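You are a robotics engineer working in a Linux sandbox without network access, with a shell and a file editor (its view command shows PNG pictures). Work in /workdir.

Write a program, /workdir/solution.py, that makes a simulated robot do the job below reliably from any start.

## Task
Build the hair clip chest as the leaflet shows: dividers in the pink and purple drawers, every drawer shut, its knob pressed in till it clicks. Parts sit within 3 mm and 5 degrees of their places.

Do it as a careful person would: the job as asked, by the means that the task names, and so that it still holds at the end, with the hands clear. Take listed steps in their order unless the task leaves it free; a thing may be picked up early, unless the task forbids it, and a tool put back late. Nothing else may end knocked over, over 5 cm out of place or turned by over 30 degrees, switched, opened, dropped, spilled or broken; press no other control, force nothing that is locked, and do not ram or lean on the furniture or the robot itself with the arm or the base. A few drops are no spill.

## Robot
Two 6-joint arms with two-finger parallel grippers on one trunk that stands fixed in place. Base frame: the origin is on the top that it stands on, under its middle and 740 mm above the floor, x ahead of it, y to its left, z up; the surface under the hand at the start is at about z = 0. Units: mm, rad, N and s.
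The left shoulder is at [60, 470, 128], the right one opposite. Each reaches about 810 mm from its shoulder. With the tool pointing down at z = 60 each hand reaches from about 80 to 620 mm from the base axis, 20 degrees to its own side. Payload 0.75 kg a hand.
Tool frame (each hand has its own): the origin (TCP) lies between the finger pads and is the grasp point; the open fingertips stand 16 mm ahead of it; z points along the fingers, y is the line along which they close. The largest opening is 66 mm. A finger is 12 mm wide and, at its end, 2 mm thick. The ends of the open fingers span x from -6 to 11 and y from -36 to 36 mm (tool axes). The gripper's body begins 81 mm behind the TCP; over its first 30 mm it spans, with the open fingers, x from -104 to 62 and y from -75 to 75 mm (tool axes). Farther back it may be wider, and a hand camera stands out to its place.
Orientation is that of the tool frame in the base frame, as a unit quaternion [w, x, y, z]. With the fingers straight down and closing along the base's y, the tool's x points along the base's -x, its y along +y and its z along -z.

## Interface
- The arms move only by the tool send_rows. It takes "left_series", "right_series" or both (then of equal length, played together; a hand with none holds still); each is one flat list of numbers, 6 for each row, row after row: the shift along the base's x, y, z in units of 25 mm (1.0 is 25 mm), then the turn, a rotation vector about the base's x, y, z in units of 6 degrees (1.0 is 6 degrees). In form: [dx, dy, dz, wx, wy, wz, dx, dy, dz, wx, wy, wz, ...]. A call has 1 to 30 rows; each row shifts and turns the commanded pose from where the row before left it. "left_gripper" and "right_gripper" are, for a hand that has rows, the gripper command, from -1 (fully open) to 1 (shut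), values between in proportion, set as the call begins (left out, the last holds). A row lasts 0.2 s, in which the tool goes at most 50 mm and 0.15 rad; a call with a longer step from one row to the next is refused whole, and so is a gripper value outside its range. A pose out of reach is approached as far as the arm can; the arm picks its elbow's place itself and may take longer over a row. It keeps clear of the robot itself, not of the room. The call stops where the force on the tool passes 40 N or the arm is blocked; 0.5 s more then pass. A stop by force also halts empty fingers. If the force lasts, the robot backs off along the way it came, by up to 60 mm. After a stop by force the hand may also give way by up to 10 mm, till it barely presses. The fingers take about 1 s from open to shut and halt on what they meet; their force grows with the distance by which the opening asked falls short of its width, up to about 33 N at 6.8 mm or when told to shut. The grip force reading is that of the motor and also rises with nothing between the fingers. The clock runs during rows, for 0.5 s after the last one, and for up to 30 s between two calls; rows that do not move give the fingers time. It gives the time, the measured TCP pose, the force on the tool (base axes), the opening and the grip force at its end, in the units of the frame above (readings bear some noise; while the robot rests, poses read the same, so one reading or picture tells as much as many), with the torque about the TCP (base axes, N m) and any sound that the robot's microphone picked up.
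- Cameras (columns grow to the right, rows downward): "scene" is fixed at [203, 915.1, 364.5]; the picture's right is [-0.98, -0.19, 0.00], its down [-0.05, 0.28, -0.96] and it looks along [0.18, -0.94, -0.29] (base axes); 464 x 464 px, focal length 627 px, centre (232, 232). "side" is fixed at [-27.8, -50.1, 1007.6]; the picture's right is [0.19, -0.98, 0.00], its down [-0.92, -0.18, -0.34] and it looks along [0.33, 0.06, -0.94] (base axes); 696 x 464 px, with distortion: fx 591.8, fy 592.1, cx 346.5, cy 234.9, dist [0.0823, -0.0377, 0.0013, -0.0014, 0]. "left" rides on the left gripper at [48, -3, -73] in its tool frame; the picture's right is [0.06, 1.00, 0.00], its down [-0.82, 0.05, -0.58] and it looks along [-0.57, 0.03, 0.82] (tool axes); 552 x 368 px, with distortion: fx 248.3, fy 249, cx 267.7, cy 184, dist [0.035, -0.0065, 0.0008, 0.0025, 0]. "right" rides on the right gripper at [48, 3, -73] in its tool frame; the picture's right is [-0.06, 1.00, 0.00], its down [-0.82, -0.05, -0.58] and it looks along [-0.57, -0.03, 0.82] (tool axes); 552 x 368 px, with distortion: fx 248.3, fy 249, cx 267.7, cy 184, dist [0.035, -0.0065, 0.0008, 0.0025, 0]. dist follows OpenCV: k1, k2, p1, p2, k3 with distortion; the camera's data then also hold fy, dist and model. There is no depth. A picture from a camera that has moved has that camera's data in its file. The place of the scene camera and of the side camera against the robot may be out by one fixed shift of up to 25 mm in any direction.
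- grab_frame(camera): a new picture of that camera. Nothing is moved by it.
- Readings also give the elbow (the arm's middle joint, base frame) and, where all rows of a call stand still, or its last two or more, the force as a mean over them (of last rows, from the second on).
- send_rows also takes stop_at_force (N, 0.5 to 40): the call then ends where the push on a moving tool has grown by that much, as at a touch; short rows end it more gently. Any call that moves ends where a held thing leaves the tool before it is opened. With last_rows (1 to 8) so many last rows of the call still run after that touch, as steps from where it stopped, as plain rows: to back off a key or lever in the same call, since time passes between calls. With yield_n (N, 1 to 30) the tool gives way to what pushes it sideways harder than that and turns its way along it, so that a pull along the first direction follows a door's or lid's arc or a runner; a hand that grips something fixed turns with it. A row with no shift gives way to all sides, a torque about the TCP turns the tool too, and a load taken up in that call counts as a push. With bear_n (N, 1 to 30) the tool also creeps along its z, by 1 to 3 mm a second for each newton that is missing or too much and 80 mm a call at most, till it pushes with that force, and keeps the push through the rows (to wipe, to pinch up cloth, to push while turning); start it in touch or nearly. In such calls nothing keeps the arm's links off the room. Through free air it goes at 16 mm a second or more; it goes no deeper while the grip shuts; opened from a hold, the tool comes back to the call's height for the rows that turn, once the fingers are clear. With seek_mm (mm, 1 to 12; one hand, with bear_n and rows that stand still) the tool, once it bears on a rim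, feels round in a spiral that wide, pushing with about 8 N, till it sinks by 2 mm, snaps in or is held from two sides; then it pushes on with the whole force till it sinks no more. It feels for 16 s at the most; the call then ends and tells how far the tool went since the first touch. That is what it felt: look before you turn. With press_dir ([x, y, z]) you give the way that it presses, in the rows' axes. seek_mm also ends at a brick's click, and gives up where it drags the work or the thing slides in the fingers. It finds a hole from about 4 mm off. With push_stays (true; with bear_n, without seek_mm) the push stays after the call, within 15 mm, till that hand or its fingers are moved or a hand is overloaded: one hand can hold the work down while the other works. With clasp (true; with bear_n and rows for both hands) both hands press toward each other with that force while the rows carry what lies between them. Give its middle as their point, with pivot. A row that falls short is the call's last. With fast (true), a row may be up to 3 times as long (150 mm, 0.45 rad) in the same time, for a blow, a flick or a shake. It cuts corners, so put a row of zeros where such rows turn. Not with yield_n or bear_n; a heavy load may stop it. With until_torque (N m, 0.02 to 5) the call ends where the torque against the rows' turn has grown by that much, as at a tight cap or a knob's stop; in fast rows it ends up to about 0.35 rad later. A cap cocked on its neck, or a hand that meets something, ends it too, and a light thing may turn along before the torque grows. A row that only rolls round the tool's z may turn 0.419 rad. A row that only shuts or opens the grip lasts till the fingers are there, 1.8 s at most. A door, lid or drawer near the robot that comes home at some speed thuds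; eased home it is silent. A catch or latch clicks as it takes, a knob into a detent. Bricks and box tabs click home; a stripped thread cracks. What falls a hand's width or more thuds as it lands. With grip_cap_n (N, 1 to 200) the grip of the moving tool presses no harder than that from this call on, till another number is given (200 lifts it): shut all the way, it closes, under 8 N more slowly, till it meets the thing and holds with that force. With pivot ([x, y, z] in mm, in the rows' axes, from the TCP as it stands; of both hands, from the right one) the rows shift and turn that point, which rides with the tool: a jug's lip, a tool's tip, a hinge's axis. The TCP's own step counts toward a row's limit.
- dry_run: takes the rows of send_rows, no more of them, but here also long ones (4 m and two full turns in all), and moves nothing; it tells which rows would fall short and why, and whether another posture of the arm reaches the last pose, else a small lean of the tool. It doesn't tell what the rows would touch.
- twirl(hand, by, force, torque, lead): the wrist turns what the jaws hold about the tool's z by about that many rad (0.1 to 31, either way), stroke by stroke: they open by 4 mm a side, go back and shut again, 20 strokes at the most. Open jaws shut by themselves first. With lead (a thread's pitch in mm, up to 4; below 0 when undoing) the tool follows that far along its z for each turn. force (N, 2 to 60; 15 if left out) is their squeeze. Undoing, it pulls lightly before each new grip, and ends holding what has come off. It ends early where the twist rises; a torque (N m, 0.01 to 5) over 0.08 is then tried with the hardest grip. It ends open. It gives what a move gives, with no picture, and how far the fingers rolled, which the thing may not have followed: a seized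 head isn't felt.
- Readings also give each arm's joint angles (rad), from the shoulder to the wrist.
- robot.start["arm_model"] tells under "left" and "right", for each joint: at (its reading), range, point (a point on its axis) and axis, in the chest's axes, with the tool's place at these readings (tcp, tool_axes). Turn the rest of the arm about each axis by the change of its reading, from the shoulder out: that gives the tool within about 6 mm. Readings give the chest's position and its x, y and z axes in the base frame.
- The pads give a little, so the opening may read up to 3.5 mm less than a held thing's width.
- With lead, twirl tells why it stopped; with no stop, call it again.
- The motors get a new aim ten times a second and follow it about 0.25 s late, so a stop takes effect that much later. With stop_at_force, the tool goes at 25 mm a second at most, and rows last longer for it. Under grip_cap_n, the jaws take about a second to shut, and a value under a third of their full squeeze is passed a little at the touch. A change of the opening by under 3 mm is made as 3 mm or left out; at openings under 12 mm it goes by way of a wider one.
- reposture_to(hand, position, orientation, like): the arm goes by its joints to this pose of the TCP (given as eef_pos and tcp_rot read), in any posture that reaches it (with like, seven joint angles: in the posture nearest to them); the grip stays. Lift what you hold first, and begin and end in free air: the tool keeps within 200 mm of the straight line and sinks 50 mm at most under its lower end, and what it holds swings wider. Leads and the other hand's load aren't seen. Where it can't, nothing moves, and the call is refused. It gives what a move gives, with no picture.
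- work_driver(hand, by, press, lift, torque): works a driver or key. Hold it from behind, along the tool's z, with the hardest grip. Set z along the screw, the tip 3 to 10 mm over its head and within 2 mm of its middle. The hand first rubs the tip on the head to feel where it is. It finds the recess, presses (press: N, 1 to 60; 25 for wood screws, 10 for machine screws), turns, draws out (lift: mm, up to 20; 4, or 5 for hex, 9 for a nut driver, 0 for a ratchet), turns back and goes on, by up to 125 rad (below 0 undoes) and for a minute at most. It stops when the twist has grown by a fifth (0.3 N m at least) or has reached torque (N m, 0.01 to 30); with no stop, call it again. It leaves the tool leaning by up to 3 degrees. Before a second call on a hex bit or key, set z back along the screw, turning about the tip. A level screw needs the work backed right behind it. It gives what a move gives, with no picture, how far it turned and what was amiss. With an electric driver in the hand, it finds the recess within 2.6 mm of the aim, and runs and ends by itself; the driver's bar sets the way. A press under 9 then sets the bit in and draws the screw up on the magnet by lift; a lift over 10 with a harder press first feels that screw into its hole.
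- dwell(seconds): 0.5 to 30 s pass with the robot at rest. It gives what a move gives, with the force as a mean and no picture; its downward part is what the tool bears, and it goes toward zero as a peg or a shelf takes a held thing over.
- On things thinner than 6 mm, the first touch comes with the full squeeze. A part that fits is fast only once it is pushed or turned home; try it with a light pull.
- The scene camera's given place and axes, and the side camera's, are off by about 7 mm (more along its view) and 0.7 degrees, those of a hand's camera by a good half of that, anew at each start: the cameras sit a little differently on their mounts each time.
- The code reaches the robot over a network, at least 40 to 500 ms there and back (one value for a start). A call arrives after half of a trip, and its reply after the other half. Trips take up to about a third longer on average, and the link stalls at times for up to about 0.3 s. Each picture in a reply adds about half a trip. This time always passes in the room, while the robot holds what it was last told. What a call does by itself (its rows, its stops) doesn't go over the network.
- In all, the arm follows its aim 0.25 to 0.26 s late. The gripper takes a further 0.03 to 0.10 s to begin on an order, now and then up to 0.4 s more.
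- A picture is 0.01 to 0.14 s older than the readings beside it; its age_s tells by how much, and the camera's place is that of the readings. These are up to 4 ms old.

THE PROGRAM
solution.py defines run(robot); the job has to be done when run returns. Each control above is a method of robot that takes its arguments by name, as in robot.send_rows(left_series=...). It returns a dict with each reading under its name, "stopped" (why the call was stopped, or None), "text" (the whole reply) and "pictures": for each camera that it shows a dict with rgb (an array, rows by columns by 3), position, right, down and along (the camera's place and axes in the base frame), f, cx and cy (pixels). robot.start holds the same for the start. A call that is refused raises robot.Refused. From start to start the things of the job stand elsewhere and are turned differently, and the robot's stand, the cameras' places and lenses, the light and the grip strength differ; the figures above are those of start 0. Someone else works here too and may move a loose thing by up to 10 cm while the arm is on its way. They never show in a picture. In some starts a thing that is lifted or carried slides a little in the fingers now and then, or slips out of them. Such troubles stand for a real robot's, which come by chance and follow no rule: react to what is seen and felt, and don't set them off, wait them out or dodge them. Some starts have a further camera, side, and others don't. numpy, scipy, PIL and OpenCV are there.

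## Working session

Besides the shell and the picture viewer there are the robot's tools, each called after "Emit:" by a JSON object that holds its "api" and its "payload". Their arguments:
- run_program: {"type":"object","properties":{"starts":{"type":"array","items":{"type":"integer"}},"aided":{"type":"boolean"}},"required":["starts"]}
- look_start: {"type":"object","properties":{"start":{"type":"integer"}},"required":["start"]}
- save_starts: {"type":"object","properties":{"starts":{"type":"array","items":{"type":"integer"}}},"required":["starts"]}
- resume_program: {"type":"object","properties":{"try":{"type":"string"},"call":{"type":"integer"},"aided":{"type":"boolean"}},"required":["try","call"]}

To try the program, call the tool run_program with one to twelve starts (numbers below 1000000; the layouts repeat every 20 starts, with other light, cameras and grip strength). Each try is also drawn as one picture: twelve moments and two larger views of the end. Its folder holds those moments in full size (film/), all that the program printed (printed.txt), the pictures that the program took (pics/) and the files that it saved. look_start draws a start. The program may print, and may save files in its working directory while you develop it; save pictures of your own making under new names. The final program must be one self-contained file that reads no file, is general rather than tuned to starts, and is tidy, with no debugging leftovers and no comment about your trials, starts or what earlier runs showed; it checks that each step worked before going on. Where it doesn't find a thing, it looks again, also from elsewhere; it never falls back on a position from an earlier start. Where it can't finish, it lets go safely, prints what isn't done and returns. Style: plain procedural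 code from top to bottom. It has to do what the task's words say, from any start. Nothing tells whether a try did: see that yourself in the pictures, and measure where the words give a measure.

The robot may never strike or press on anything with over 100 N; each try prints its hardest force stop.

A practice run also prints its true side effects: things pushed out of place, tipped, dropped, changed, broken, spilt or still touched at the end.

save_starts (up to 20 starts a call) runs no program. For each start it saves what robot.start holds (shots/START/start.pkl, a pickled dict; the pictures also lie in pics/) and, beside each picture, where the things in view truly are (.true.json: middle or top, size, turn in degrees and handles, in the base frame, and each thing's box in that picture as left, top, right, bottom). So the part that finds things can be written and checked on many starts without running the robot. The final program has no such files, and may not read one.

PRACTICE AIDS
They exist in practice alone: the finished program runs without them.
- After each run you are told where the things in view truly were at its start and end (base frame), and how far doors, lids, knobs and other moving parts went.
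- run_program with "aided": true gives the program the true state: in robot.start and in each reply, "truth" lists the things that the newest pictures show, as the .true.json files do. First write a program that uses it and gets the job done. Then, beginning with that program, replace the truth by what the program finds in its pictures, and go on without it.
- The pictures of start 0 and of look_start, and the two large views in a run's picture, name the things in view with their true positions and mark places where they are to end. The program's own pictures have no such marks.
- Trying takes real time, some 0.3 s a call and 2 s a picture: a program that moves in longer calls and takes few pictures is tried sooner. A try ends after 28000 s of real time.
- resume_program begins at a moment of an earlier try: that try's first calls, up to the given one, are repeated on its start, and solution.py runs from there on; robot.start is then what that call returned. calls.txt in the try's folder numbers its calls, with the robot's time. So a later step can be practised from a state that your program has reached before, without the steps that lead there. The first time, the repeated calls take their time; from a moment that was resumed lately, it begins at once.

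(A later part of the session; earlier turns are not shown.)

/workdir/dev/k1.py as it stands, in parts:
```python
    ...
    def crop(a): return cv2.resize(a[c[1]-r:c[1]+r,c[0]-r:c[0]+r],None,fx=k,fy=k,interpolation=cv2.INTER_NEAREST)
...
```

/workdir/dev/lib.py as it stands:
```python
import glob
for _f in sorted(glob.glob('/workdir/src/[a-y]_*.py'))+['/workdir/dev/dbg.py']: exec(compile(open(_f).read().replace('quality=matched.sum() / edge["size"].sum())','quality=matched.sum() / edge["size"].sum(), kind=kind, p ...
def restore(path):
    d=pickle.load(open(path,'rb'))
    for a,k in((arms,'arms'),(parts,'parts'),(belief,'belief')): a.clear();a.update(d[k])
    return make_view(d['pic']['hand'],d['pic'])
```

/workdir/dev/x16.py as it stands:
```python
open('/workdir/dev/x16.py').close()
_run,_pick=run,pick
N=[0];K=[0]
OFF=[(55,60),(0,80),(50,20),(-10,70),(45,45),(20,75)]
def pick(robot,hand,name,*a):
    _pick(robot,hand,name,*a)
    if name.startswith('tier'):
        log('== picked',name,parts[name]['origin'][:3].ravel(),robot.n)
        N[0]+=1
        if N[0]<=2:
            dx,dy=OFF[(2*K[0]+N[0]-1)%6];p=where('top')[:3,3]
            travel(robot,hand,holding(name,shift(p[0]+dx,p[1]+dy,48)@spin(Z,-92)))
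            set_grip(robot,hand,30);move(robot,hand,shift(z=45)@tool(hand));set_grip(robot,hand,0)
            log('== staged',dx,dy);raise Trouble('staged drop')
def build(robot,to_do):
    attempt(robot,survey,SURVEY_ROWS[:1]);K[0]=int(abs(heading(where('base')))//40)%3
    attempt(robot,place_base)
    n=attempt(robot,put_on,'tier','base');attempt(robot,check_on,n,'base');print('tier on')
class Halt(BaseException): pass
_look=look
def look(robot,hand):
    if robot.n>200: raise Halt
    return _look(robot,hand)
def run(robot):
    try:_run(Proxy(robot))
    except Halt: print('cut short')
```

```bash
cd /workdir; python3 dev/final.py; cp solution.py final_087.py; rm -rf src_087; cp -r src src_087; for s in 305 301 303 297; do echo $s; grep -E "^==|pick miss tier" runs/086_start$s/out.txt | cut -c1-170; done; diff final_085.py final_087.py; python3 dev/k47.py now
```

```text
unused top ['run']
2269 lines; longest 125
305
  pick miss tier 1 [-0.43 -0.5  -0.4  -0.27 -0.13 -0.22]
== picked tier 1 [  0.01   1.     0.   295.51  -1.     0.01  -0.   385.93  -0.    -0.     1.     4.81] 52
== staged 55 60
  pick miss tier 1 [-0.53  0.13  0.36  0.19 -0.22 -0.07]
== picked tier 1 [ -0.18   0.79   0.59 492.2   -0.98  -0.15  -0.1  288.16   0.01  -0.6    0.8   31.5 ] 81
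== staged 0 80
  pick miss tier 1 [-0.33  0.43  0.16 -0.23  0.3  -0.27]
== picked tier 1 [ -0.03   1.     0.01 443.56  -0.99  -0.03  -0.12 310.11  -0.12  -0.01   0.99  47.39] 111
301
  pick miss tier 1 [ 0.52 -0.2   0.27  0.16 -0.42  0.24]
== picked tier 1 [  0.     1.    -0.   305.06  -1.     0.    -0.   385.96  -0.     0.     1.     4.74] 52
== staged 50 20
  pick miss tier 1 [ 0.25  0.41  0.32 -0.11  0.15 -0.04]
== picked tier 1 [  0.     1.     0.   436.63  -1.     0.    -0.   385.83  -0.    -0.     1.     6.09] 86
== staged -10 70
  pick miss tier 1 [-0.55  0.48 -0.15  0.2   0.03  0.03]
== picked tier 1 [  0.02   1.     0.   437.    -0.94   0.02   0.35 294.49   0.35  -0.01   0.94  26.89] 135
303
  pick miss tier 1 [-0.   -0.22  0.46 -0.02  0.13 -0.02]
== picked tier 1 [  0.01   1.    -0.   298.9   -1.     0.01  -0.   387.63  -0.     0.     1.     4.46] 52
== staged 45 45
  pick miss tier 1 [-0.25  0.54  0.11  0.2  -0.27 -0.05]
== picked tier 1 [  0.02   1.    -0.   430.71  -1.     0.02   0.   388.96   0.     0.     1.     6.12] 113
== staged 20 75
  pick miss tier 1 [ 0.46  0.02 -0.11 -0.11  0.16 -0.27]
== picked tier 1 [ -0.     1.     0.   462.09  -0.97  -0.     0.24 302.74   0.24  -0.     0.97  29.04] 143
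297
  pick miss tier 1 [-0.83 -0.17 -0.23  0.02 -0.2   0.19]
== picked tier 1 [ -0.     1.     0.   309.91  -1.    -0.     0.   286.63   0.    -0.     1.     4.15] 54
== staged 45 45
  pick miss tier 1 [ 0.   -0.13  0.22 -0.14  0.41 -0.02]
== picked tier 1 [ -0.24   0.78   0.57 500.93  -0.97  -0.23  -0.08 177.08   0.07  -0.57   0.82  32.88] 86
== staged 20 75
  pick miss tier 1 [ 0.51 -0.06  0.1   0.07  0.15 -0.06]
== picked tier 1 [ -0.32   0.8    0.51 513.22  -0.95  -0.29  -0.14 202.94   0.03  -0.53   0.85  26.77] 117
416a417,419
> # A dropped tier may lie with one side up on another part.
> PROPPED_RESTS = [shift(z=22) @ spin(axis, tilt) for axis in (X, Y) for tilt in (20, -20)]
> MISHAP_RESTS = dict(dict.fromkeys(DRAWERS, TIPPED_RESTS), tier=PROPPED_RESTS, top=[])
1046,1047c1049,1050
<     """Has drawers, tiers or the top looked for also askew, and drawers tipped over, from now on."""
<     if kind in (*DRAWERS, "tier", "top"):
---
>     """Has drawers, tiers or the top looked for also askew, tipped over or propped up from now on."""
>     if kind in MISHAP_RESTS:
1155c1158
<         for rest in RESTS[kind] + TIPPED_RESTS * (kind in DRAWERS and kind in maybe_tipped) if missing else []:
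---
>         for rest in RESTS[kind] + (MISHAP_RESTS[kind] if kind in maybe_tipped else []) if missing else []:
1160c1163
<                 if whole and fit["quality"] > least:
---
>                 if whole and fit["quality"] > least + 0.1 * (kind == "tier" and rest[2, 2] < 0.99):
now 333 5.6s at [508.  293.   43.1] pitch -22.0 roll 2.8 head -92.9 True True True at [508.2 293.   43.1] pitch -22.0 roll 2.7 head -92.9
now 336 6.2s at [508.3 292.8  43.4] pitch -21.9 roll 2.8 head -92.9 True True True at [508.3 292.9  43.3] pitch -22.0 roll 2.8 head -92.9
now 340 6.2s at [508.3 293.2  43.3] pitch -21.9 roll 2.7 head -92.9 True True True at [508.4 293.2  43.3] pitch -21.9 roll 2.7 head -92.9
now 342 5.7s at [508.  293.   43.1] pitch -22.0 roll 2.8 head -92.9 True True True at [508.2 293.   43. ] pitch -22.0 roll 2.7 head -92.9
now 344 6.7s at [508.3 293.2  43.3] pitch -21.9 roll 2.7 head -92.9 True True True at [508.4 293.2  43.2] pitch -22.0 roll 2.7 head -92.9
now 346 6.1s at [508.3 292.8  43.5] pitch -21.9 roll 2.9 head -92.9 True True True at [508.3 292.9  43.3] pitch -21.9 roll 2.8 head -92.9
now 348 6.1s at [508.2 293.2  43.2] pitch -21.9 roll 2.7 head -92.9 True True True at [508.3 293.1  43.2] pitch -22.0 roll 2.7 head -92.9
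```

Emit:
{"api": "run_program", "payload": {"starts": [306,307,308,309,310,311,312,313,314,315,316,317]}}

```text
start 306: the program ran to its end; ended at 1779 s after 769 calls; force stops 0; side effects: none; picture: runs/087_start306/film.png
truly, at the start (base frame, mm): clip chest base middle [395.0, 9.0, 32.0], turned -95.0 degrees; chest tier middle [307.0, 385.0, 27.0], turned -90.0 degrees; chest tier middle [439.0, 385.0, 27.0], turned -90.0 degrees; chest top middle [454.0, 228.0, 22.0], turned -90.0 degrees; purple chest drawer middle [431.0, -241.0, 21.0], turned -92.0 degrees; white drawer divider middle [366.0, 283.0, 19.0], turned 0.0 degrees; purple chest drawer middle [313.0, -152.0, 21.0], turned -92.0 degrees; white drawer divider middle [366.0, 248.0, 19.0], turned 0.0 degrees; green chest drawer middle [308.0, -324.0, 21.0], turned -92.0 degrees; green chest drawer middle [433.0, -155.0, 21.0], turned -92.0 degrees; pink chest drawer middle [311.0, -238.0, 21.0], turned -92.0 degrees; white drawer divider middle [366.0, 213.0, 19.0], turned 0.0 degrees; pink chest drawer middle [428.0, -327.0, 21.0], turned -92.0 degrees; white drawer divider middle [366.0, 178.0, 19.0], turned 0.0 degrees; drawer knob middle [275.0, 270.0, 16.0], turned 90.0 degrees; drawer knob middle [275.0, 230.0, 16.0], turned 90.0 degrees
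truly, at the end (base frame, mm): clip chest base middle [346.0, 1.0, 32.0], turned -90.0 degrees; chest tier middle [347.0, 1.0, 80.0], turned -89.0 degrees; chest tier middle [347.0, 1.0, 119.0], turned -89.0 degrees; chest top middle [346.0, 2.0, 153.0], turned -89.0 degrees; purple chest drawer middle [344.0, -30.0, 39.0], turned -89.0 degrees; white drawer divider middle [348.0, -30.0, 118.0], turned 91.0 degrees; purple chest drawer middle [344.0, 33.0, 39.0], turned -89.0 degrees; green chest drawer middle [344.0, -30.0, 78.0], turned -89.0 degrees; green chest drawer middle [344.0, 33.0, 78.0], turned -89.0 degrees; pink chest drawer middle [344.0, 33.0, 117.0], turned -89.0 degrees; pink chest drawer middle [345.0, -30.0, 117.0], turned -89.0 degrees; white drawer divider middle [347.0, 33.0, 40.0], turned -89.0 degrees; drawer knob middle [293.0, -31.0, 117.0], turned -89.0 degrees; drawer knob middle [292.0, 32.0, 78.0], turned 91.0 degrees; drawer knob middle [292.0, -31.0, 39.0], turned 91.0 degrees; drawer knob middle [292.0, 32.0, 117.0], turned 91.0 degrees
Trouble: base is not where it was

start 307: the program ran to its end; ended at 1327 s after 701 calls; force stops 0; side effects: none; picture: runs/087_start307/film.png
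truly, at the start (base frame, mm): clip chest base middle [382.0, 32.0, 32.0], turned -167.0 degrees; chest tier middle [307.0, 385.0, 27.0], turned -90.0 degrees; chest tier middle [439.0, 385.0, 27.0], turned -90.0 degrees; chest top middle [454.0, 228.0, 22.0], turned -90.0 degrees; purple chest drawer middle [421.0, -236.0, 21.0], turned -91.0 degrees; white drawer divider middle [366.0, 283.0, 19.0], turned 0.0 degrees; purple chest drawer middle [303.0, -148.0, 21.0], turned -91.0 degrees; white drawer divider middle [366.0, 248.0, 19.0], turned 0.0 degrees; green chest drawer middle [300.0, -320.0, 21.0], turned -91.0 degrees; green chest drawer middle [423.0, -150.0, 21.0], turned -91.0 degrees; pink chest drawer middle [301.0, -234.0, 21.0], turned -91.0 degrees; white drawer divider middle [366.0, 213.0, 19.0], turned 0.0 degrees; pink chest drawer middle [420.0, -322.0, 21.0], turned -91.0 degrees; white drawer divider middle [366.0, 178.0, 19.0], turned 0.0 degrees; drawer knob middle [275.0, 270.0, 16.0], turned 90.0 degrees; drawer knob middle [275.0, 230.0, 16.0], turned 90.0 degrees
truly, at the end (base frame, mm): clip chest base middle [348.0, 5.0, 32.0], turned -90.0 degrees; chest tier middle [348.0, 5.0, 80.0], turned -90.0 degrees; chest tier middle [348.0, 5.0, 119.0], turned -90.0 degrees; chest top middle [348.0, 5.0, 153.0], turned -90.0 degrees; purple chest drawer middle [345.0, -27.0, 39.0], turned -90.0 degrees; white drawer divider middle [349.0, -27.0, 118.0], turned 90.0 degrees; purple chest drawer middle [346.0, 36.0, 39.0], turned -91.0 degrees; green chest drawer middle [345.0, -26.0, 78.0], turned -90.0 degrees; green chest drawer middle [346.0, 37.0, 78.0], turned -90.0 degrees; pink chest drawer middle [346.0, 36.0, 117.0], turned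 -90.0 degrees; pink chest drawer middle [346.0, -27.0, 117.0], turned -90.0 degrees; white drawer divider middle [349.0, 37.0, 40.0], turned 89.0 degrees; drawer knob middle [294.0, -27.0, 117.0], turned 90.0 degrees; drawer knob middle [294.0, 37.0, 78.0], turned -90.0 degrees; drawer knob middle [293.0, -26.0, 39.0], turned -90.0 degrees; drawer knob middle [294.0, 36.0, 117.0], turned 90.0 degrees

start 308: the program ran to its end; ended at 1426 s after 743 calls; force stops 0; side effects: none; picture: runs/087_start308/film.png
truly, at the start (base frame, mm): clip chest base middle [419.0, 45.0, 32.0], turned -6.0 degrees; chest tier middle [307.0, 385.0, 27.0], turned -90.0 degrees; chest tier middle [439.0, 385.0, 27.0], turned -90.0 degrees; chest top middle [454.0, 228.0, 22.0], turned -90.0 degrees; purple chest drawer middle [430.0, -247.0, 21.0], turned -93.0 degrees; white drawer divider middle [366.0, 283.0, 19.0], turned 0.0 degrees; purple chest drawer middle [314.0, -155.0, 21.0], turned -93.0 degrees; white drawer divider middle [366.0, 248.0, 19.0], turned 0.0 degrees; green chest drawer middle [306.0, -327.0, 21.0], turned -93.0 degrees; green chest drawer middle [434.0, -161.0, 21.0], turned -93.0 degrees; pink chest drawer middle [310.0, -241.0, 21.0], turned -93.0 degrees; white drawer divider middle [366.0, 213.0, 19.0], turned 0.0 degrees; pink chest drawer middle [426.0, -333.0, 21.0], turned -93.0 degrees; white drawer divider middle [366.0, 178.0, 19.0], turned 0.0 degrees; drawer knob middle [275.0, 270.0, 16.0], turned 90.0 degrees; drawer knob middle [275.0, 230.0, 16.0], turned 90.0 degrees
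truly, at the end (base frame, mm): clip chest base middle [347.0, 2.0, 32.0], turned -89.0 degrees; chest tier middle [347.0, 2.0, 80.0], turned -89.0 degrees; chest tier middle [348.0, 2.0, 119.0], turned -89.0 degrees; chest top middle [348.0, 3.0, 153.0], turned -89.0 degrees; purple chest drawer middle [346.0, -30.0, 39.0], turned -89.0 degrees; white drawer divider middle [349.0, -29.0, 118.0], turned 91.0 degrees; purple chest drawer middle [344.0, 33.0, 39.0], turned -88.0 degrees; white drawer divider middle [348.0, 34.0, 118.0], turned 91.0 degrees; green chest drawer middle [346.0, -30.0, 78.0], turned -89.0 degrees; green chest drawer middle [344.0, 34.0, 78.0], turned -88.0 degrees; pink chest drawer middle [345.0, 34.0, 117.0], turned -89.0 degrees; white drawer divider middle [348.0, -30.0, 40.0], turned 92.0 degrees; pink chest drawer middle [346.0, -29.0, 117.0], turned -89.0 degrees; white drawer divider middle [347.0, 34.0, 40.0], turned 92.0 degrees; drawer knob middle [293.0, 33.0, 117.0], turned -89.0 degrees; drawer knob middle [293.0, 32.0, 78.0], turned 92.0 degrees
Trouble: base is not where it was
Trouble: stopped in row 6 (right hand): the held thing left the tool; the commanded pose is now the measured one
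Trouble: stopped in row 19 (left hand): the held thing left the tool; the commanded pose is now the measured one

start 309: the program ran to its end; ended at 1753 s after 874 calls; force stops 0; side effects: none; picture: runs/087_start309/film.png
truly, at the start (base frame, mm): clip chest base middle [368.0, 22.0, 32.0], turned 36.0 degrees; chest tier middle [305.0, 405.0, 27.0], turned -1.0 degrees; chest tier middle [439.0, 385.0, 27.0], turned -90.0 degrees; chest top middle [454.0, 228.0, 22.0], turned -90.0 degrees; purple chest drawer middle [422.0, -247.0, 21.0], turned -85.0 degrees; white drawer divider middle [366.0, 283.0, 19.0], turned 0.0 degrees; purple chest drawer middle [295.0, -171.0, 21.0], turned -85.0 degrees; white drawer divider middle [366.0, 248.0, 19.0], turned 0.0 degrees; green chest drawer middle [309.0, -343.0, 21.0], turned -85.0 degrees; green chest drawer middle [414.0, -161.0, 21.0], turned -85.0 degrees; pink chest drawer middle [302.0, -257.0, 21.0], turned -85.0 degrees; white drawer divider middle [366.0, 213.0, 19.0], turned 0.0 degrees; pink chest drawer middle [429.0, -332.0, 21.0], turned -85.0 degrees; white drawer divider middle [366.0, 178.0, 19.0], turned 0.0 degrees; drawer knob middle [321.0, 314.0, 12.0], turned 32.0 degrees; drawer knob middle [289.0, 320.0, 12.0], turned 68.0 degrees
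truly, at the end (base frame, mm): clip chest base middle [339.0, -4.0, 32.0], turned -90.0 degrees; chest tier middle [339.0, -3.0, 80.0], turned -90.0 degrees; chest tier middle [339.0, -3.0, 119.0], turned -89.0 degrees; chest top middle [339.0, -3.0, 153.0], turned -89.0 degrees; purple chest drawer middle [336.0, -35.0, 39.0], turned -90.0 degrees; white drawer divider middle [340.0, -34.0, 118.0], turned 91.0 degrees; purple chest drawer middle [337.0, 28.0, 39.0], turned -90.0 degrees; white drawer divider middle [339.0, 29.0, 118.0], turned -90.0 degrees; green chest drawer middle [337.0, -35.0, 78.0], turned -89.0 degrees; green chest drawer middle [336.0, 28.0, 78.0], turned -89.0 degrees; pink chest drawer middle [336.0, 29.0, 117.0], turned -90.0 degrees; white drawer divider middle [339.0, -35.0, 40.0], turned -90.0 degrees; pink chest drawer middle [337.0, -35.0, 117.0], turned -89.0 degrees; white drawer divider middle [340.0, 28.0, 40.0], turned -90.0 degrees; drawer knob middle [284.0, -35.0, 39.0], turned 90.0 degrees; drawer knob middle [298.0, 321.0, 12.0], turned 162.0 degrees
Trouble: knob 5 is not in its hole
Trouble: the grip on knob 5 failed
Trouble: knob 5 is not in its hole
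Trouble: knob 5 is not where it was
Trouble: knob 5 is not where it was
Trouble: the grip on knob 5 failed
Trouble: the grip on knob 5 failed
Not done: knobs

start 310: the program ran to its end; ended at 1289 s after 685 calls; force stops 0; side effects: none; picture: runs/087_start310/film.png
truly, at the start (base frame, mm): clip chest base middle [390.0, -69.0, 32.0], turned -167.0 degrees; chest tier middle [307.0, 285.0, 27.0], turned -90.0 degrees; chest tier middle [439.0, 285.0, 27.0], turned -90.0 degrees; chest top middle [454.0, 128.0, 22.0], turned -90.0 degrees; purple chest drawer middle [439.0, -347.0, 21.0], turned -90.0 degrees; white drawer divider middle [366.0, 183.0, 19.0], turned 0.0 degrees; purple chest drawer middle [319.0, -260.0, 21.0], turned -90.0 degrees; white drawer divider middle [366.0, 148.0, 19.0], turned 0.0 degrees; green chest drawer middle [318.0, -432.0, 21.0], turned -90.0 degrees; green chest drawer middle [439.0, -261.0, 21.0], turned -90.0 degrees; pink chest drawer middle [319.0, -346.0, 21.0], turned -90.0 degrees; white drawer divider middle [366.0, 113.0, 19.0], turned 0.0 degrees; pink chest drawer middle [438.0, -433.0, 21.0], turned -90.0 degrees; white drawer divider middle [366.0, 78.0, 19.0], turned 0.0 degrees; drawer knob middle [275.0, 170.0, 16.0], turned 90.0 degrees; drawer knob middle [275.0, 130.0, 16.0], turned 90.0 degrees
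truly, at the end (base frame, mm): clip chest base middle [337.0, -57.0, 32.0], turned -107.0 degrees; chest tier middle [338.0, -58.0, 80.0], turned -107.0 degrees; chest tier middle [338.0, -58.0, 119.0], turned -107.0 degrees; chest top middle [337.0, -58.0, 153.0], turned -107.0 degrees; purple chest drawer middle [326.0, -87.0, 39.0], turned -106.0 degrees; white drawer divider middle [328.0, -88.0, 118.0], turned 73.0 degrees; purple chest drawer middle [344.0, -26.0, 39.0], turned -106.0 degrees; white drawer divider middle [347.0, -28.0, 118.0], turned 73.0 degrees; green chest drawer middle [326.0, -87.0, 78.0], turned -107.0 degrees; green chest drawer middle [345.0, -27.0, 78.0], turned -106.0 degrees; pink chest drawer middle [345.0, -27.0, 117.0], turned -107.0 degrees; white drawer divider middle [329.0, -88.0, 40.0], turned 74.0 degrees; pink chest drawer middle [326.0, -87.0, 117.0], turned -107.0 degrees; white drawer divider middle [347.0, -27.0, 40.0], turned -107.0 degrees; drawer knob middle [276.0, -72.0, 117.0], turned -107.0 degrees; drawer knob middle [277.0, -72.0, 78.0], turned 73.0 degrees

start 311: the program ran to its end; ended at 1259 s after 662 calls; force stops 0; side effects: none; picture: runs/087_start311/film.png
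truly, at the start (base frame, mm): clip chest base middle [338.0, 28.0, 32.0], turned -96.0 degrees; chest tier middle [257.0, 385.0, 27.0], turned -90.0 degrees; chest tier middle [389.0, 385.0, 27.0], turned -90.0 degrees; chest top middle [404.0, 228.0, 22.0], turned -90.0 degrees; purple chest drawer middle [381.0, -268.0, 21.0], turned -87.0 degrees; white drawer divider middle [316.0, 283.0, 19.0], turned 0.0 degrees; purple chest drawer middle [256.0, -188.0, 21.0], turned -87.0 degrees; white drawer divider middle [316.0, 248.0, 19.0], turned 0.0 degrees; green chest drawer middle [266.0, -360.0, 21.0], turned -87.0 degrees; green chest drawer middle [376.0, -182.0, 21.0], turned -87.0 degrees; pink chest drawer middle [261.0, -274.0, 21.0], turned -87.0 degrees; white drawer divider middle [316.0, 213.0, 19.0], turned 0.0 degrees; pink chest drawer middle [385.0, -353.0, 21.0], turned -87.0 degrees; white drawer divider middle [316.0, 178.0, 19.0], turned 0.0 degrees; drawer knob middle [225.0, 270.0, 16.0], turned 90.0 degrees; drawer knob middle [225.0, 230.0, 16.0], turned 90.0 degrees
truly, at the end (base frame, mm): clip chest base middle [344.0, -3.0, 32.0], turned -90.0 degrees; chest tier middle [344.0, -3.0, 80.0], turned -90.0 degrees; chest tier middle [344.0, -3.0, 119.0], turned -90.0 degrees; chest top middle [344.0, -2.0, 153.0], turned -90.0 degrees; purple chest drawer middle [341.0, -34.0, 39.0], turned -90.0 degrees; white drawer divider middle [345.0, -34.0, 118.0], turned 91.0 degrees; purple chest drawer middle [342.0, 28.0, 39.0], turned -90.0 degrees; white drawer divider middle [344.0, 30.0, 118.0], turned -90.0 degrees; green chest drawer middle [341.0, -34.0, 78.0], turned -90.0 degrees; green chest drawer middle [341.0, 29.0, 78.0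], turned -90.0 degrees; pink chest drawer middle [341.0, 29.0, 117.0], turned -89.0 degrees; white drawer divider middle [344.0, -34.0, 40.0], turned 90.0 degrees; pink chest drawer middle [342.0, -34.0, 117.0], turned -90.0 degrees; white drawer divider middle [345.0, 28.0, 40.0], turned 90.0 degrees; drawer knob middle [289.0, 29.0, 117.0], turned 91.0 degrees; drawer knob middle [290.0, 28.0, 78.0], turned 90.0 degrees

start 312: the program ran to its end; ended at 1457 s after 768 calls; force stops 0; side effects: none; picture: runs/087_start312/film.png
truly, at the start (base frame, mm): clip chest base middle [410.0, 35.0, 32.0], turned -172.0 degrees; chest tier middle [307.0, 385.0, 27.0], turned -90.0 degrees; chest tier middle [439.0, 385.0, 27.0], turned -90.0 degrees; chest top middle [454.0, 228.0, 22.0], turned -90.0 degrees; purple chest drawer middle [423.0, -250.0, 21.0], turned -89.0 degrees; white drawer divider middle [366.0, 283.0, 19.0], turned 0.0 degrees; purple chest drawer middle [302.0, -166.0, 21.0], turned -89.0 degrees; white drawer divider middle [366.0, 248.0, 19.0], turned 0.0 degrees; green chest drawer middle [305.0, -338.0, 21.0], turned -89.0 degrees; green chest drawer middle [422.0, -164.0, 21.0], turned -89.0 degrees; pink chest drawer middle [303.0, -252.0, 21.0], turned -89.0 degrees; white drawer divider middle [366.0, 213.0, 19.0], turned 0.0 degrees; pink chest drawer middle [425.0, -336.0, 21.0], turned -89.0 degrees; white drawer divider middle [366.0, 178.0, 19.0], turned 0.0 degrees; drawer knob middle [275.0, 270.0, 16.0], turned 90.0 degrees; drawer knob middle [275.0, 230.0, 16.0], turned 90.0 degrees
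truly, at the end (base frame, mm): clip chest base middle [354.0, -1.0, 32.0], turned -90.0 degrees; chest tier middle [354.0, -1.0, 80.0], turned -90.0 degrees; chest tier middle [354.0, -1.0, 119.0], turned -89.0 degrees; chest top middle [354.0, -1.0, 153.0], turned -89.0 degrees; purple chest drawer middle [352.0, -33.0, 39.0], turned -89.0 degrees; white drawer divider middle [355.0, -33.0, 118.0], turned 90.0 degrees; purple chest drawer middle [351.0, 30.0, 39.0], turned -89.0 degrees; white drawer divider middle [355.0, 30.0, 118.0], turned 91.0 degrees; green chest drawer middle [352.0, -33.0, 78.0], turned -89.0 degrees; green chest drawer middle [351.0, 31.0, 78.0], turned -89.0 degrees; pink chest drawer middle [351.0, 31.0, 117.0], turned -89.0 degrees; white drawer divider middle [355.0, -33.0, 40.0], turned 90.0 degrees; pink chest drawer middle [352.0, -32.0, 117.0], turned -89.0 degrees; white drawer divider middle [354.0, 31.0, 40.0], turned 91.0 degrees; drawer knob middle [300.0, -33.0, 117.0], turned -89.0 degrees; drawer knob middle [300.0, -33.0, 39.0], turned 91.0 degrees
Trouble: tier 1 does not go down
Trouble: stopped in row 24 (right hand): the held thing left the tool; the commanded pose is now the measured one
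Trouble: green 2 is not where it was

start 313: the program ran to its end; ended at 1358 s after 683 calls; force stops 0; side effects: none; picture: runs/087_start313/film.png
truly, at the start (base frame, mm): clip chest base middle [372.0, 16.0, 32.0], turned 148.0 degrees; chest tier middle [307.0, 385.0, 27.0], turned -90.0 degrees; chest tier middle [439.0, 385.0, 27.0], turned -90.0 degrees; chest top middle [454.0, 228.0, 22.0], turned -90.0 degrees; purple chest drawer middle [423.0, -262.0, 21.0], turned -91.0 degrees; white drawer divider middle [366.0, 283.0, 19.0], turned 0.0 degrees; purple chest drawer middle [305.0, -173.0, 21.0], turned -91.0 degrees; white drawer divider middle [366.0, 248.0, 19.0], turned 0.0 degrees; green chest drawer middle [301.0, -345.0, 21.0], turned -91.0 degrees; green chest drawer middle [425.0, -176.0, 21.0], turned -91.0 degrees; pink chest drawer middle [303.0, -259.0, 21.0], turned -91.0 degrees; white drawer divider middle [366.0, 213.0, 19.0], turned 0.0 degrees; pink chest drawer middle [421.0, -348.0, 21.0], turned -91.0 degrees; white drawer divider middle [366.0, 178.0, 19.0], turned 0.0 degrees; drawer knob middle [275.0, 270.0, 16.0], turned 90.0 degrees; drawer knob middle [275.0, 230.0, 16.0], turned 90.0 degrees
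truly, at the end (base frame, mm): clip chest base middle [341.0, -1.0, 32.0], turned -90.0 degrees; chest tier middle [341.0, -1.0, 80.0], turned -90.0 degrees; chest tier middle [341.0, 0.0, 119.0], turned -89.0 degrees; chest top middle [341.0, 0.0, 153.0], turned -89.0 degrees; purple chest drawer middle [339.0, -32.0, 39.0], turned -89.0 degrees; white drawer divider middle [343.0, -32.0, 118.0], turned -90.0 degrees; purple chest drawer middle [338.0, 31.0, 39.0], turned -90.0 degrees; white drawer divider middle [341.0, 31.0, 40.0], turned -90.0 degrees; green chest drawer middle [339.0, -32.0, 78.0], turned -90.0 degrees; green chest drawer middle [339.0, 31.0, 78.0], turned -89.0 degrees; pink chest drawer middle [339.0, 32.0, 117.0], turned -89.0 degrees; white drawer divider middle [341.0, 32.0, 118.0], turned -89.0 degrees; pink chest drawer middle [339.0, -32.0, 117.0], turned -90.0 degrees; white drawer divider middle [342.0, -32.0, 40.0], turned 90.0 degrees; drawer knob middle [287.0, -32.0, 117.0], turned 90.0 degrees; drawer knob middle [287.0, -32.0, 78.0], turned -90.0 degrees

start 314: the program ran to its end; ended at 1450 s after 680 calls; force stops 0; side effects: none; picture: runs/087_start314/film.png
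truly, at the start (base frame, mm): clip chest base middle [371.0, 3.0, 32.0], turned 179.0 degrees; chest tier middle [307.0, 335.0, 27.0], turned -90.0 degrees; chest tier middle [439.0, 335.0, 27.0], turned -90.0 degrees; chest top middle [454.0, 178.0, 22.0], turned -90.0 degrees; purple chest drawer middle [437.0, -298.0, 21.0], turned -91.0 degrees; white drawer divider middle [366.0, 233.0, 19.0], turned 0.0 degrees; purple chest drawer middle [318.0, -211.0, 21.0], turned -91.0 degrees; white drawer divider middle [366.0, 198.0, 19.0], turned 0.0 degrees; green chest drawer middle [316.0, -383.0, 21.0], turned -91.0 degrees; green chest drawer middle [438.0, -212.0, 21.0], turned -91.0 degrees; pink chest drawer middle [317.0, -297.0, 21.0], turned -91.0 degrees; white drawer divider middle [366.0, 163.0, 19.0], turned 0.0 degrees; pink chest drawer middle [436.0, -384.0, 21.0], turned -91.0 degrees; white drawer divider middle [366.0, 128.0, 19.0], turned 0.0 degrees; drawer knob middle [275.0, 220.0, 16.0], turned 90.0 degrees; drawer knob middle [275.0, 180.0, 16.0], turned 90.0 degrees
truly, at the end (base frame, mm): clip chest base middle [341.0, -6.0, 32.0], turned -93.0 degrees; chest tier middle [341.0, -5.0, 80.0], turned -93.0 degrees; chest tier middle [341.0, -5.0, 119.0], turned -93.0 degrees; chest top middle [341.0, -5.0, 153.0], turned -93.0 degrees; purple chest drawer middle [337.0, -37.0, 39.0], turned -93.0 degrees; white drawer divider middle [340.0, -37.0, 118.0], turned -94.0 degrees; purple chest drawer middle [340.0, 26.0, 39.0], turned -93.0 degrees; white drawer divider middle [344.0, 27.0, 118.0], turned -94.0 degrees; green chest drawer middle [337.0, -36.0, 78.0], turned -93.0 degrees; green chest drawer middle [341.0, 27.0, 78.0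], turned -93.0 degrees; pink chest drawer middle [341.0, 26.0, 117.0], turned -93.0 degrees; white drawer divider middle [340.0, -37.0, 40.0], turned 87.0 degrees; pink chest drawer middle [337.0, -37.0, 117.0], turned -93.0 degrees; white drawer divider middle [343.0, 26.0, 40.0], turned -93.0 degrees; drawer knob middle [286.0, -33.0, 117.0], turned -93.0 degrees; drawer knob middle [285.0, -33.0, 78.0], turned -93.0 degrees

start 315: the program ran to its end; ended at 1546 s after 702 calls; force stops 0; side effects: none; picture: runs/087_start315/film.png
truly, at the start (base frame, mm): clip chest base middle [375.0, 14.0, 32.0], turned -23.0 degrees; chest tier middle [307.0, 385.0, 27.0], turned -90.0 degrees; chest tier middle [439.0, 385.0, 27.0], turned -90.0 degrees; chest top middle [454.0, 228.0, 22.0], turned -90.0 degrees; purple chest drawer middle [425.0, -235.0, 21.0], turned -91.0 degrees; white drawer divider middle [366.0, 283.0, 19.0], turned 0.0 degrees; purple chest drawer middle [307.0, -147.0, 21.0], turned -91.0 degrees; white drawer divider middle [366.0, 248.0, 19.0], turned 0.0 degrees; green chest drawer middle [304.0, -319.0, 21.0], turned -91.0 degrees; green chest drawer middle [427.0, -149.0, 21.0], turned -91.0 degrees; pink chest drawer middle [305.0, -233.0, 21.0], turned -91.0 degrees; white drawer divider middle [366.0, 213.0, 19.0], turned 0.0 degrees; pink chest drawer middle [424.0, -321.0, 21.0], turned -91.0 degrees; white drawer divider middle [366.0, 178.0, 19.0], turned 0.0 degrees; drawer knob middle [275.0, 270.0, 16.0], turned 90.0 degrees; drawer knob middle [275.0, 230.0, 16.0], turned 90.0 degrees
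truly, at the end (base frame, mm): clip chest base middle [345.0, 4.0, 32.0], turned -90.0 degrees; chest tier middle [345.0, 5.0, 80.0], turned -90.0 degrees; chest tier middle [346.0, 5.0, 119.0], turned -90.0 degrees; chest top middle [346.0, 5.0, 153.0], turned -89.0 degrees; purple chest drawer middle [343.0, -27.0, 39.0], turned -89.0 degrees; white drawer divider middle [347.0, -27.0, 118.0], turned 91.0 degrees; purple chest drawer middle [343.0, 36.0, 39.0], turned -90.0 degrees; white drawer divider middle [346.0, 36.0, 118.0], turned -89.0 degrees; green chest drawer middle [343.0, -27.0, 78.0], turned -89.0 degrees; green chest drawer middle [343.0, 36.0, 78.0], turned -90.0 degrees; pink chest drawer middle [343.0, 37.0, 117.0], turned -89.0 degrees; white drawer divider middle [346.0, -27.0, 40.0], turned 91.0 degrees; pink chest drawer middle [344.0, -27.0, 117.0], turned -89.0 degrees; white drawer divider middle [346.0, 36.0, 40.0], turned 90.0 degrees; drawer knob middle [292.0, -27.0, 117.0], turned 91.0 degrees; drawer knob middle [291.0, -27.0, 78.0], turned 91.0 degrees

start 316: the program ran to its end; ended at 1641 s after 740 calls; force stops 0; side effects: none; picture: runs/087_start316/film.png
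truly, at the start (base frame, mm): clip chest base middle [407.0, 51.0, 32.0], turned -2.0 degrees; chest tier middle [307.0, 385.0, 27.0], turned -90.0 degrees; chest tier middle [439.0, 385.0, 27.0], turned -90.0 degrees; chest top middle [454.0, 228.0, 22.0], turned -90.0 degrees; purple chest drawer middle [432.0, -260.0, 21.0], turned -91.0 degrees; white drawer divider middle [366.0, 283.0, 19.0], turned 0.0 degrees; purple chest drawer middle [313.0, -173.0, 21.0], turned -91.0 degrees; white drawer divider middle [366.0, 248.0, 19.0], turned 0.0 degrees; green chest drawer middle [311.0, -345.0, 21.0], turned -91.0 degrees; green chest drawer middle [433.0, -174.0, 21.0], turned -91.0 degrees; pink chest drawer middle [312.0, -259.0, 21.0], turned -91.0 degrees; white drawer divider middle [366.0, 213.0, 19.0], turned 0.0 degrees; pink chest drawer middle [431.0, -346.0, 21.0], turned -91.0 degrees; white drawer divider middle [366.0, 178.0, 19.0], turned 0.0 degrees; drawer knob middle [275.0, 270.0, 16.0], turned 90.0 degrees; drawer knob middle [275.0, 230.0, 16.0], turned 90.0 degrees
truly, at the end (base frame, mm): clip chest base middle [338.0, -1.0, 32.0], turned -90.0 degrees; chest tier middle [339.0, -2.0, 80.0], turned -89.0 degrees; chest tier middle [339.0, -2.0, 119.0], turned -89.0 degrees; chest top middle [338.0, -1.0, 153.0], turned -89.0 degrees; purple chest drawer middle [336.0, -33.0, 39.0], turned -89.0 degrees; white drawer divider middle [340.0, -33.0, 118.0], turned 91.0 degrees; purple chest drawer middle [336.0, 30.0, 39.0], turned -89.0 degrees; white drawer divider middle [339.0, 30.0, 118.0], turned 91.0 degrees; green chest drawer middle [337.0, -33.0, 78.0], turned -89.0 degrees; green chest drawer middle [336.0, 29.0, 78.0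], turned -89.0 degrees; pink chest drawer middle [336.0, 30.0, 117.0], turned -89.0 degrees; white drawer divider middle [339.0, -33.0, 40.0], turned -90.0 degrees; pink chest drawer middle [337.0, -33.0, 117.0], turned -89.0 degrees; white drawer divider middle [339.0, 31.0, 40.0], turned 90.0 degrees; drawer knob middle [285.0, -34.0, 117.0], turned -89.0 degrees; drawer knob middle [284.0, 29.0, 78.0], turned 91.0 degrees
Trouble: base is not where it was
Trouble: stopped in row 8 (right hand): the held thing left the tool; the commanded pose is now the measured one

start 317: the program ran to its end; ended at 1332 s after 721 calls; force stops 0; side effects: none; picture: runs/087_start317/film.png
truly, at the start (base frame, mm): clip chest base middle [402.0, -74.0, 32.0], turned -100.0 degrees; chest tier middle [307.0, 285.0, 27.0], turned -90.0 degrees; chest tier middle [439.0, 285.0, 27.0], turned -90.0 degrees; chest top middle [454.0, 128.0, 22.0], turned -90.0 degrees; purple chest drawer middle [430.0, -373.0, 21.0], turned -89.0 degrees; white drawer divider middle [366.0, 183.0, 19.0], turned 0.0 degrees; purple chest drawer middle [308.0, -290.0, 21.0], turned -89.0 degrees; white drawer divider middle [366.0, 148.0, 19.0], turned 0.0 degrees; green chest drawer middle [312.0, -462.0, 21.0], turned -89.0 degrees; green chest drawer middle [428.0, -287.0, 21.0], turned -89.0 degrees; pink chest drawer middle [310.0, -376.0, 21.0], turned -89.0 degrees; white drawer divider middle [366.0, 113.0, 19.0], turned 0.0 degrees; pink chest drawer middle [432.0, -459.0, 21.0], turned -89.0 degrees; white drawer divider middle [366.0, 78.0, 19.0], turned 0.0 degrees; drawer knob middle [275.0, 170.0, 16.0], turned 90.0 degrees; drawer knob middle [275.0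, 130.0, 16.0], turned 90.0 degrees
truly, at the end (base frame, mm): clip chest base middle [335.0, -55.0, 32.0], turned -106.0 degrees; chest tier middle [334.0, -56.0, 80.0], turned -106.0 degrees; chest tier middle [334.0, -56.0, 119.0], turned -106.0 degrees; chest top middle [334.0, -56.0, 153.0], turned -106.0 degrees; purple chest drawer middle [324.0, -85.0, 39.0], turned -105.0 degrees; white drawer divider middle [326.0, -86.0, 118.0], turned 74.0 degrees; purple chest drawer middle [341.0, -24.0, 39.0], turned -106.0 degrees; white drawer divider middle [343.0, -25.0, 118.0], turned 74.0 degrees; green chest drawer middle [324.0, -85.0, 78.0], turned -106.0 degrees; green chest drawer middle [341.0, -24.0, 78.0], turned -106.0 degrees; pink chest drawer middle [341.0, -25.0, 117.0], turned -106.0 degrees; white drawer divider middle [327.0, -86.0, 40.0], turned 74.0 degrees; pink chest drawer middle [323.0, -85.0, 117.0], turned -106.0 degrees; white drawer divider middle [344.0, -25.0, 40.0], turned 74.0 degrees; drawer knob middle [273.0, -71.0, 117.0], turned 74.0 degrees; drawer knob middle [291.0, -10.0, 78.0], turned 74.0 degrees
Trouble: pink 1 is not where it was
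Trouble: stopped in row 7 (right hand): the held thing left the tool; the commanded pose is now the measured one
```

```bash
cd /workdir; cmp solution.py final_087.py && cmp solution.py runs/087_start317/solution.py && echo same; grep -n -E "open\(|pickle|\blog\(|note\(|truth|imwrite" solution.py; grep -n "^import\|^from" solution.py; python3 - <<'E'
import glob,os,re
from PIL import Image,ImageDraw
def last(p): return sorted(glob.glob(p),key=lambda f:[int(x) for x in re.findall(r'\d+',os.path.basename(f))])[-1]
S=range(306,318)
sheet=Image.new('RGB',(4*330,3*330))
sheet2=Image.new('RGB',(4*360,3*240))
for k,s in enumerate(S):
    im=Image.open(last('runs/087_start%d/film/*'%s)).convert('RGB').crop((120,0,520,400))
    sheet.paste(im.resize((330,330)),(k%4*330,k//4*330));ImageDraw.Draw(sheet).text((k%4*330+4,k//4*330+4),str(s),fill='yellow')
    im=Image.open(last('runs/087_start%d/pics/*_left.png'%s)).convert('RGB')
    sheet2.paste(im.resize((360,240)),(k%4*360,k//4*240));ImageDraw.Draw(sheet2).text((k%4*360+4,k//4*240+4),str(s),fill='yellow')
sheet.save('v/end087.png');sheet2.save('v/end087b.png')
E
```

```text
same
547:    L = np.log(blur(rgb, 1.0) + 6)
638:    light = np.log(blur(view["rgb"].max(2), 2.0) + 30)
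7:import cv2
8:import numpy as np
9:from scipy.spatial.transform import Rotation
```

View /workdir/v/end087b.png

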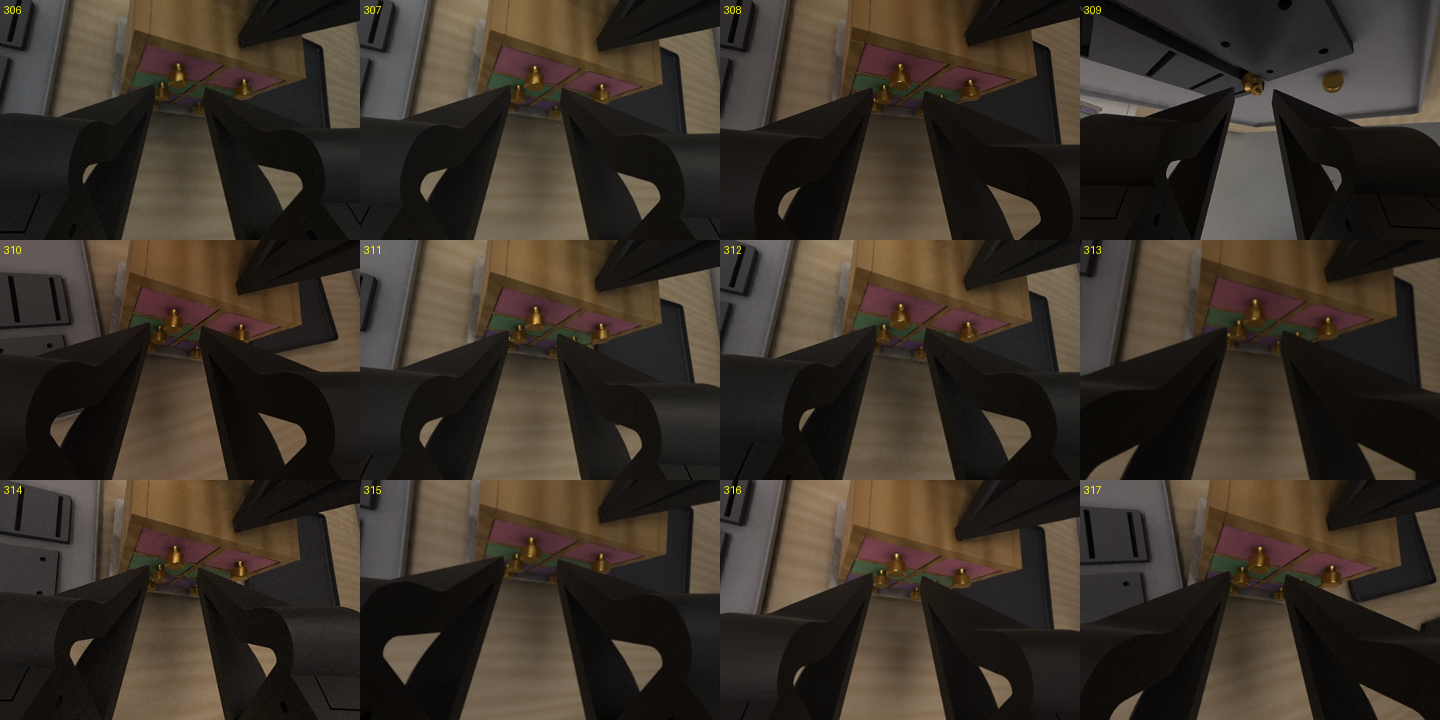

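View /workdir/v/end087.png

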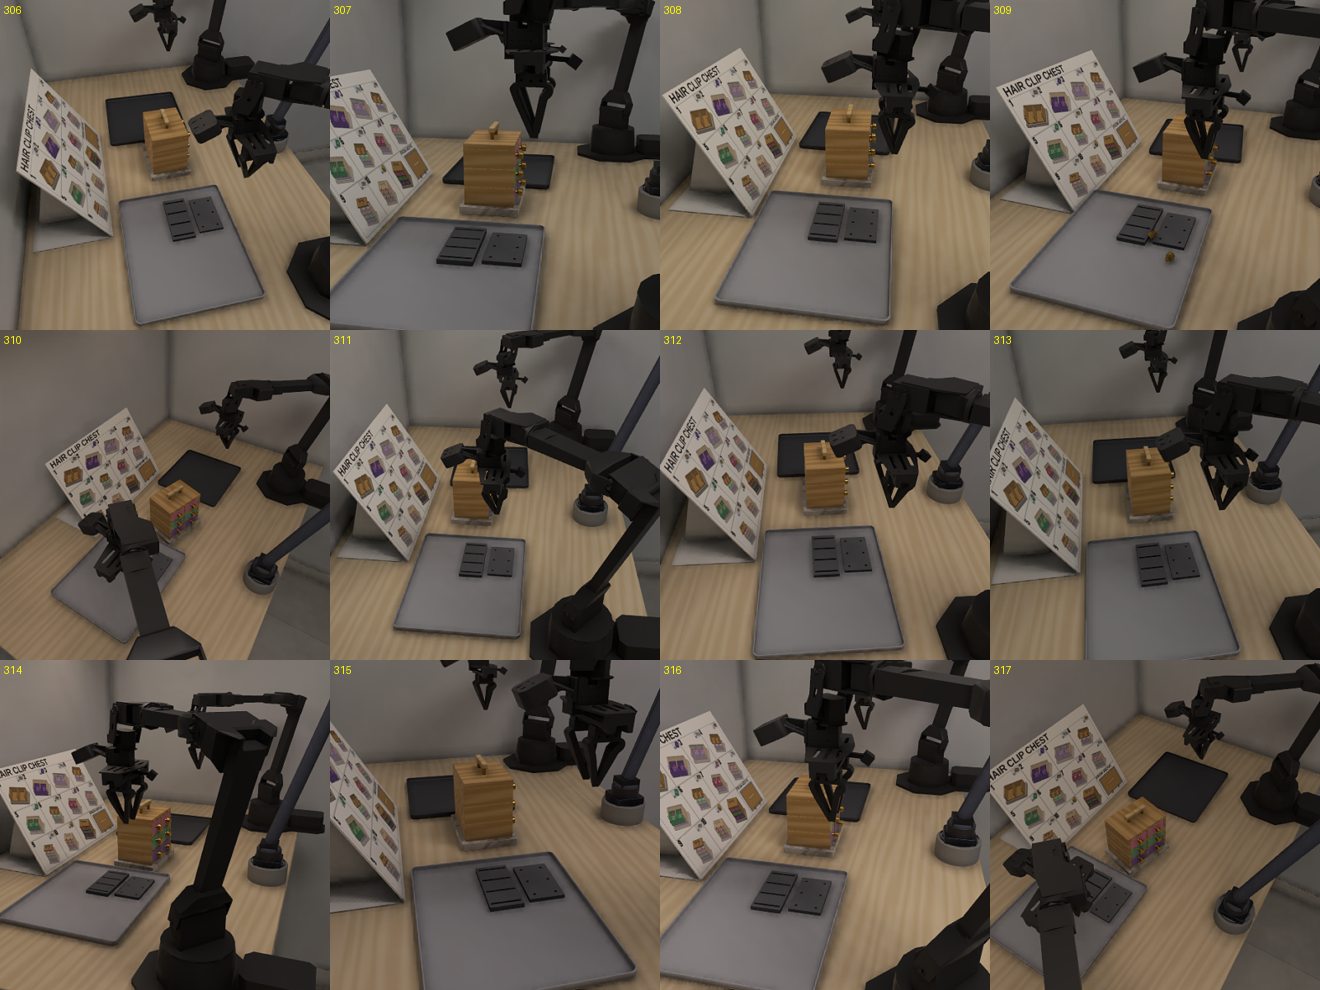

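View /workdir/runs/087_start309/film.png

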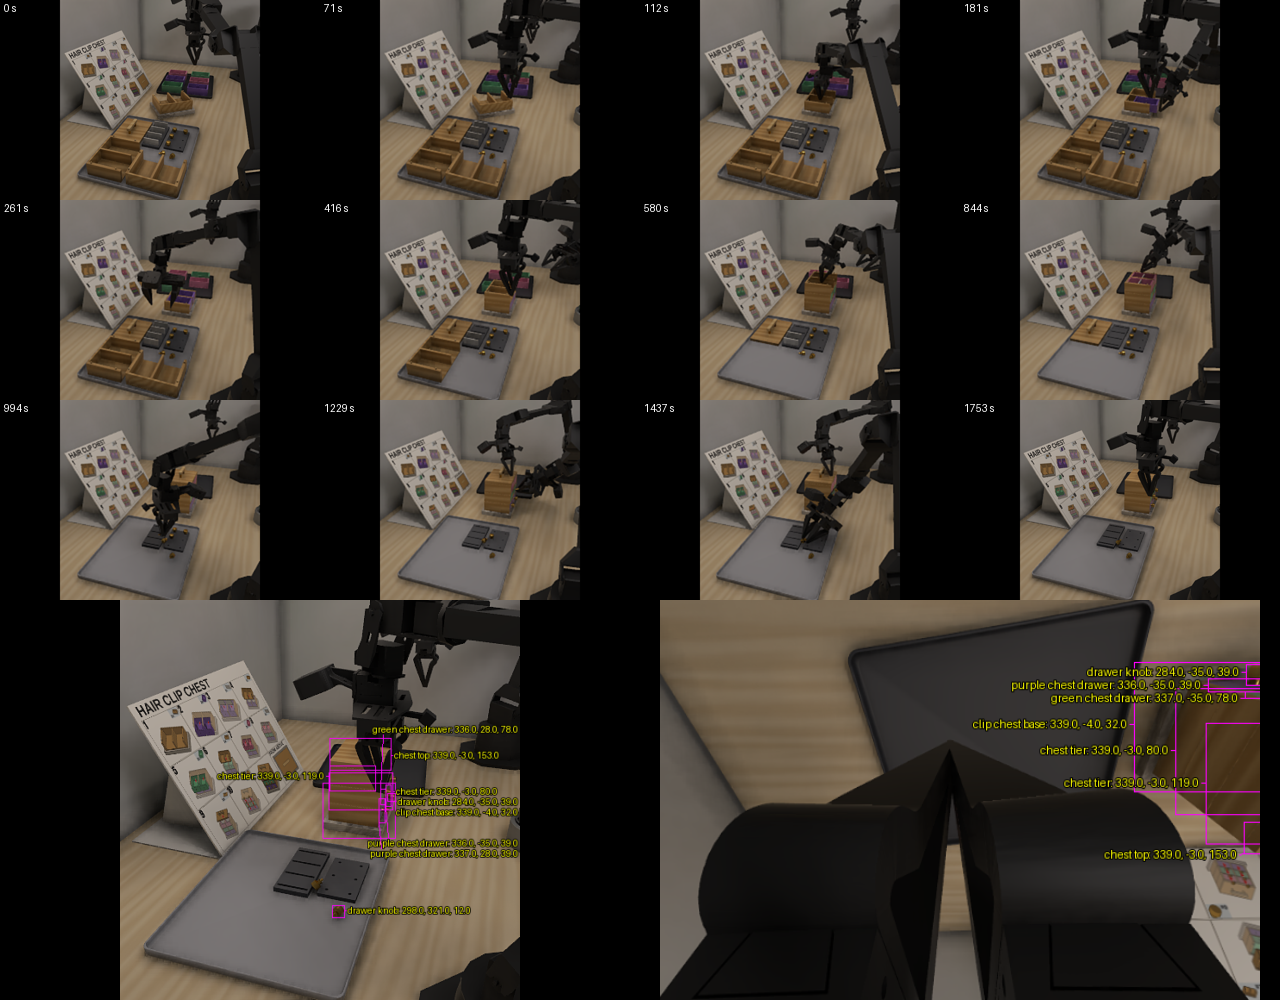

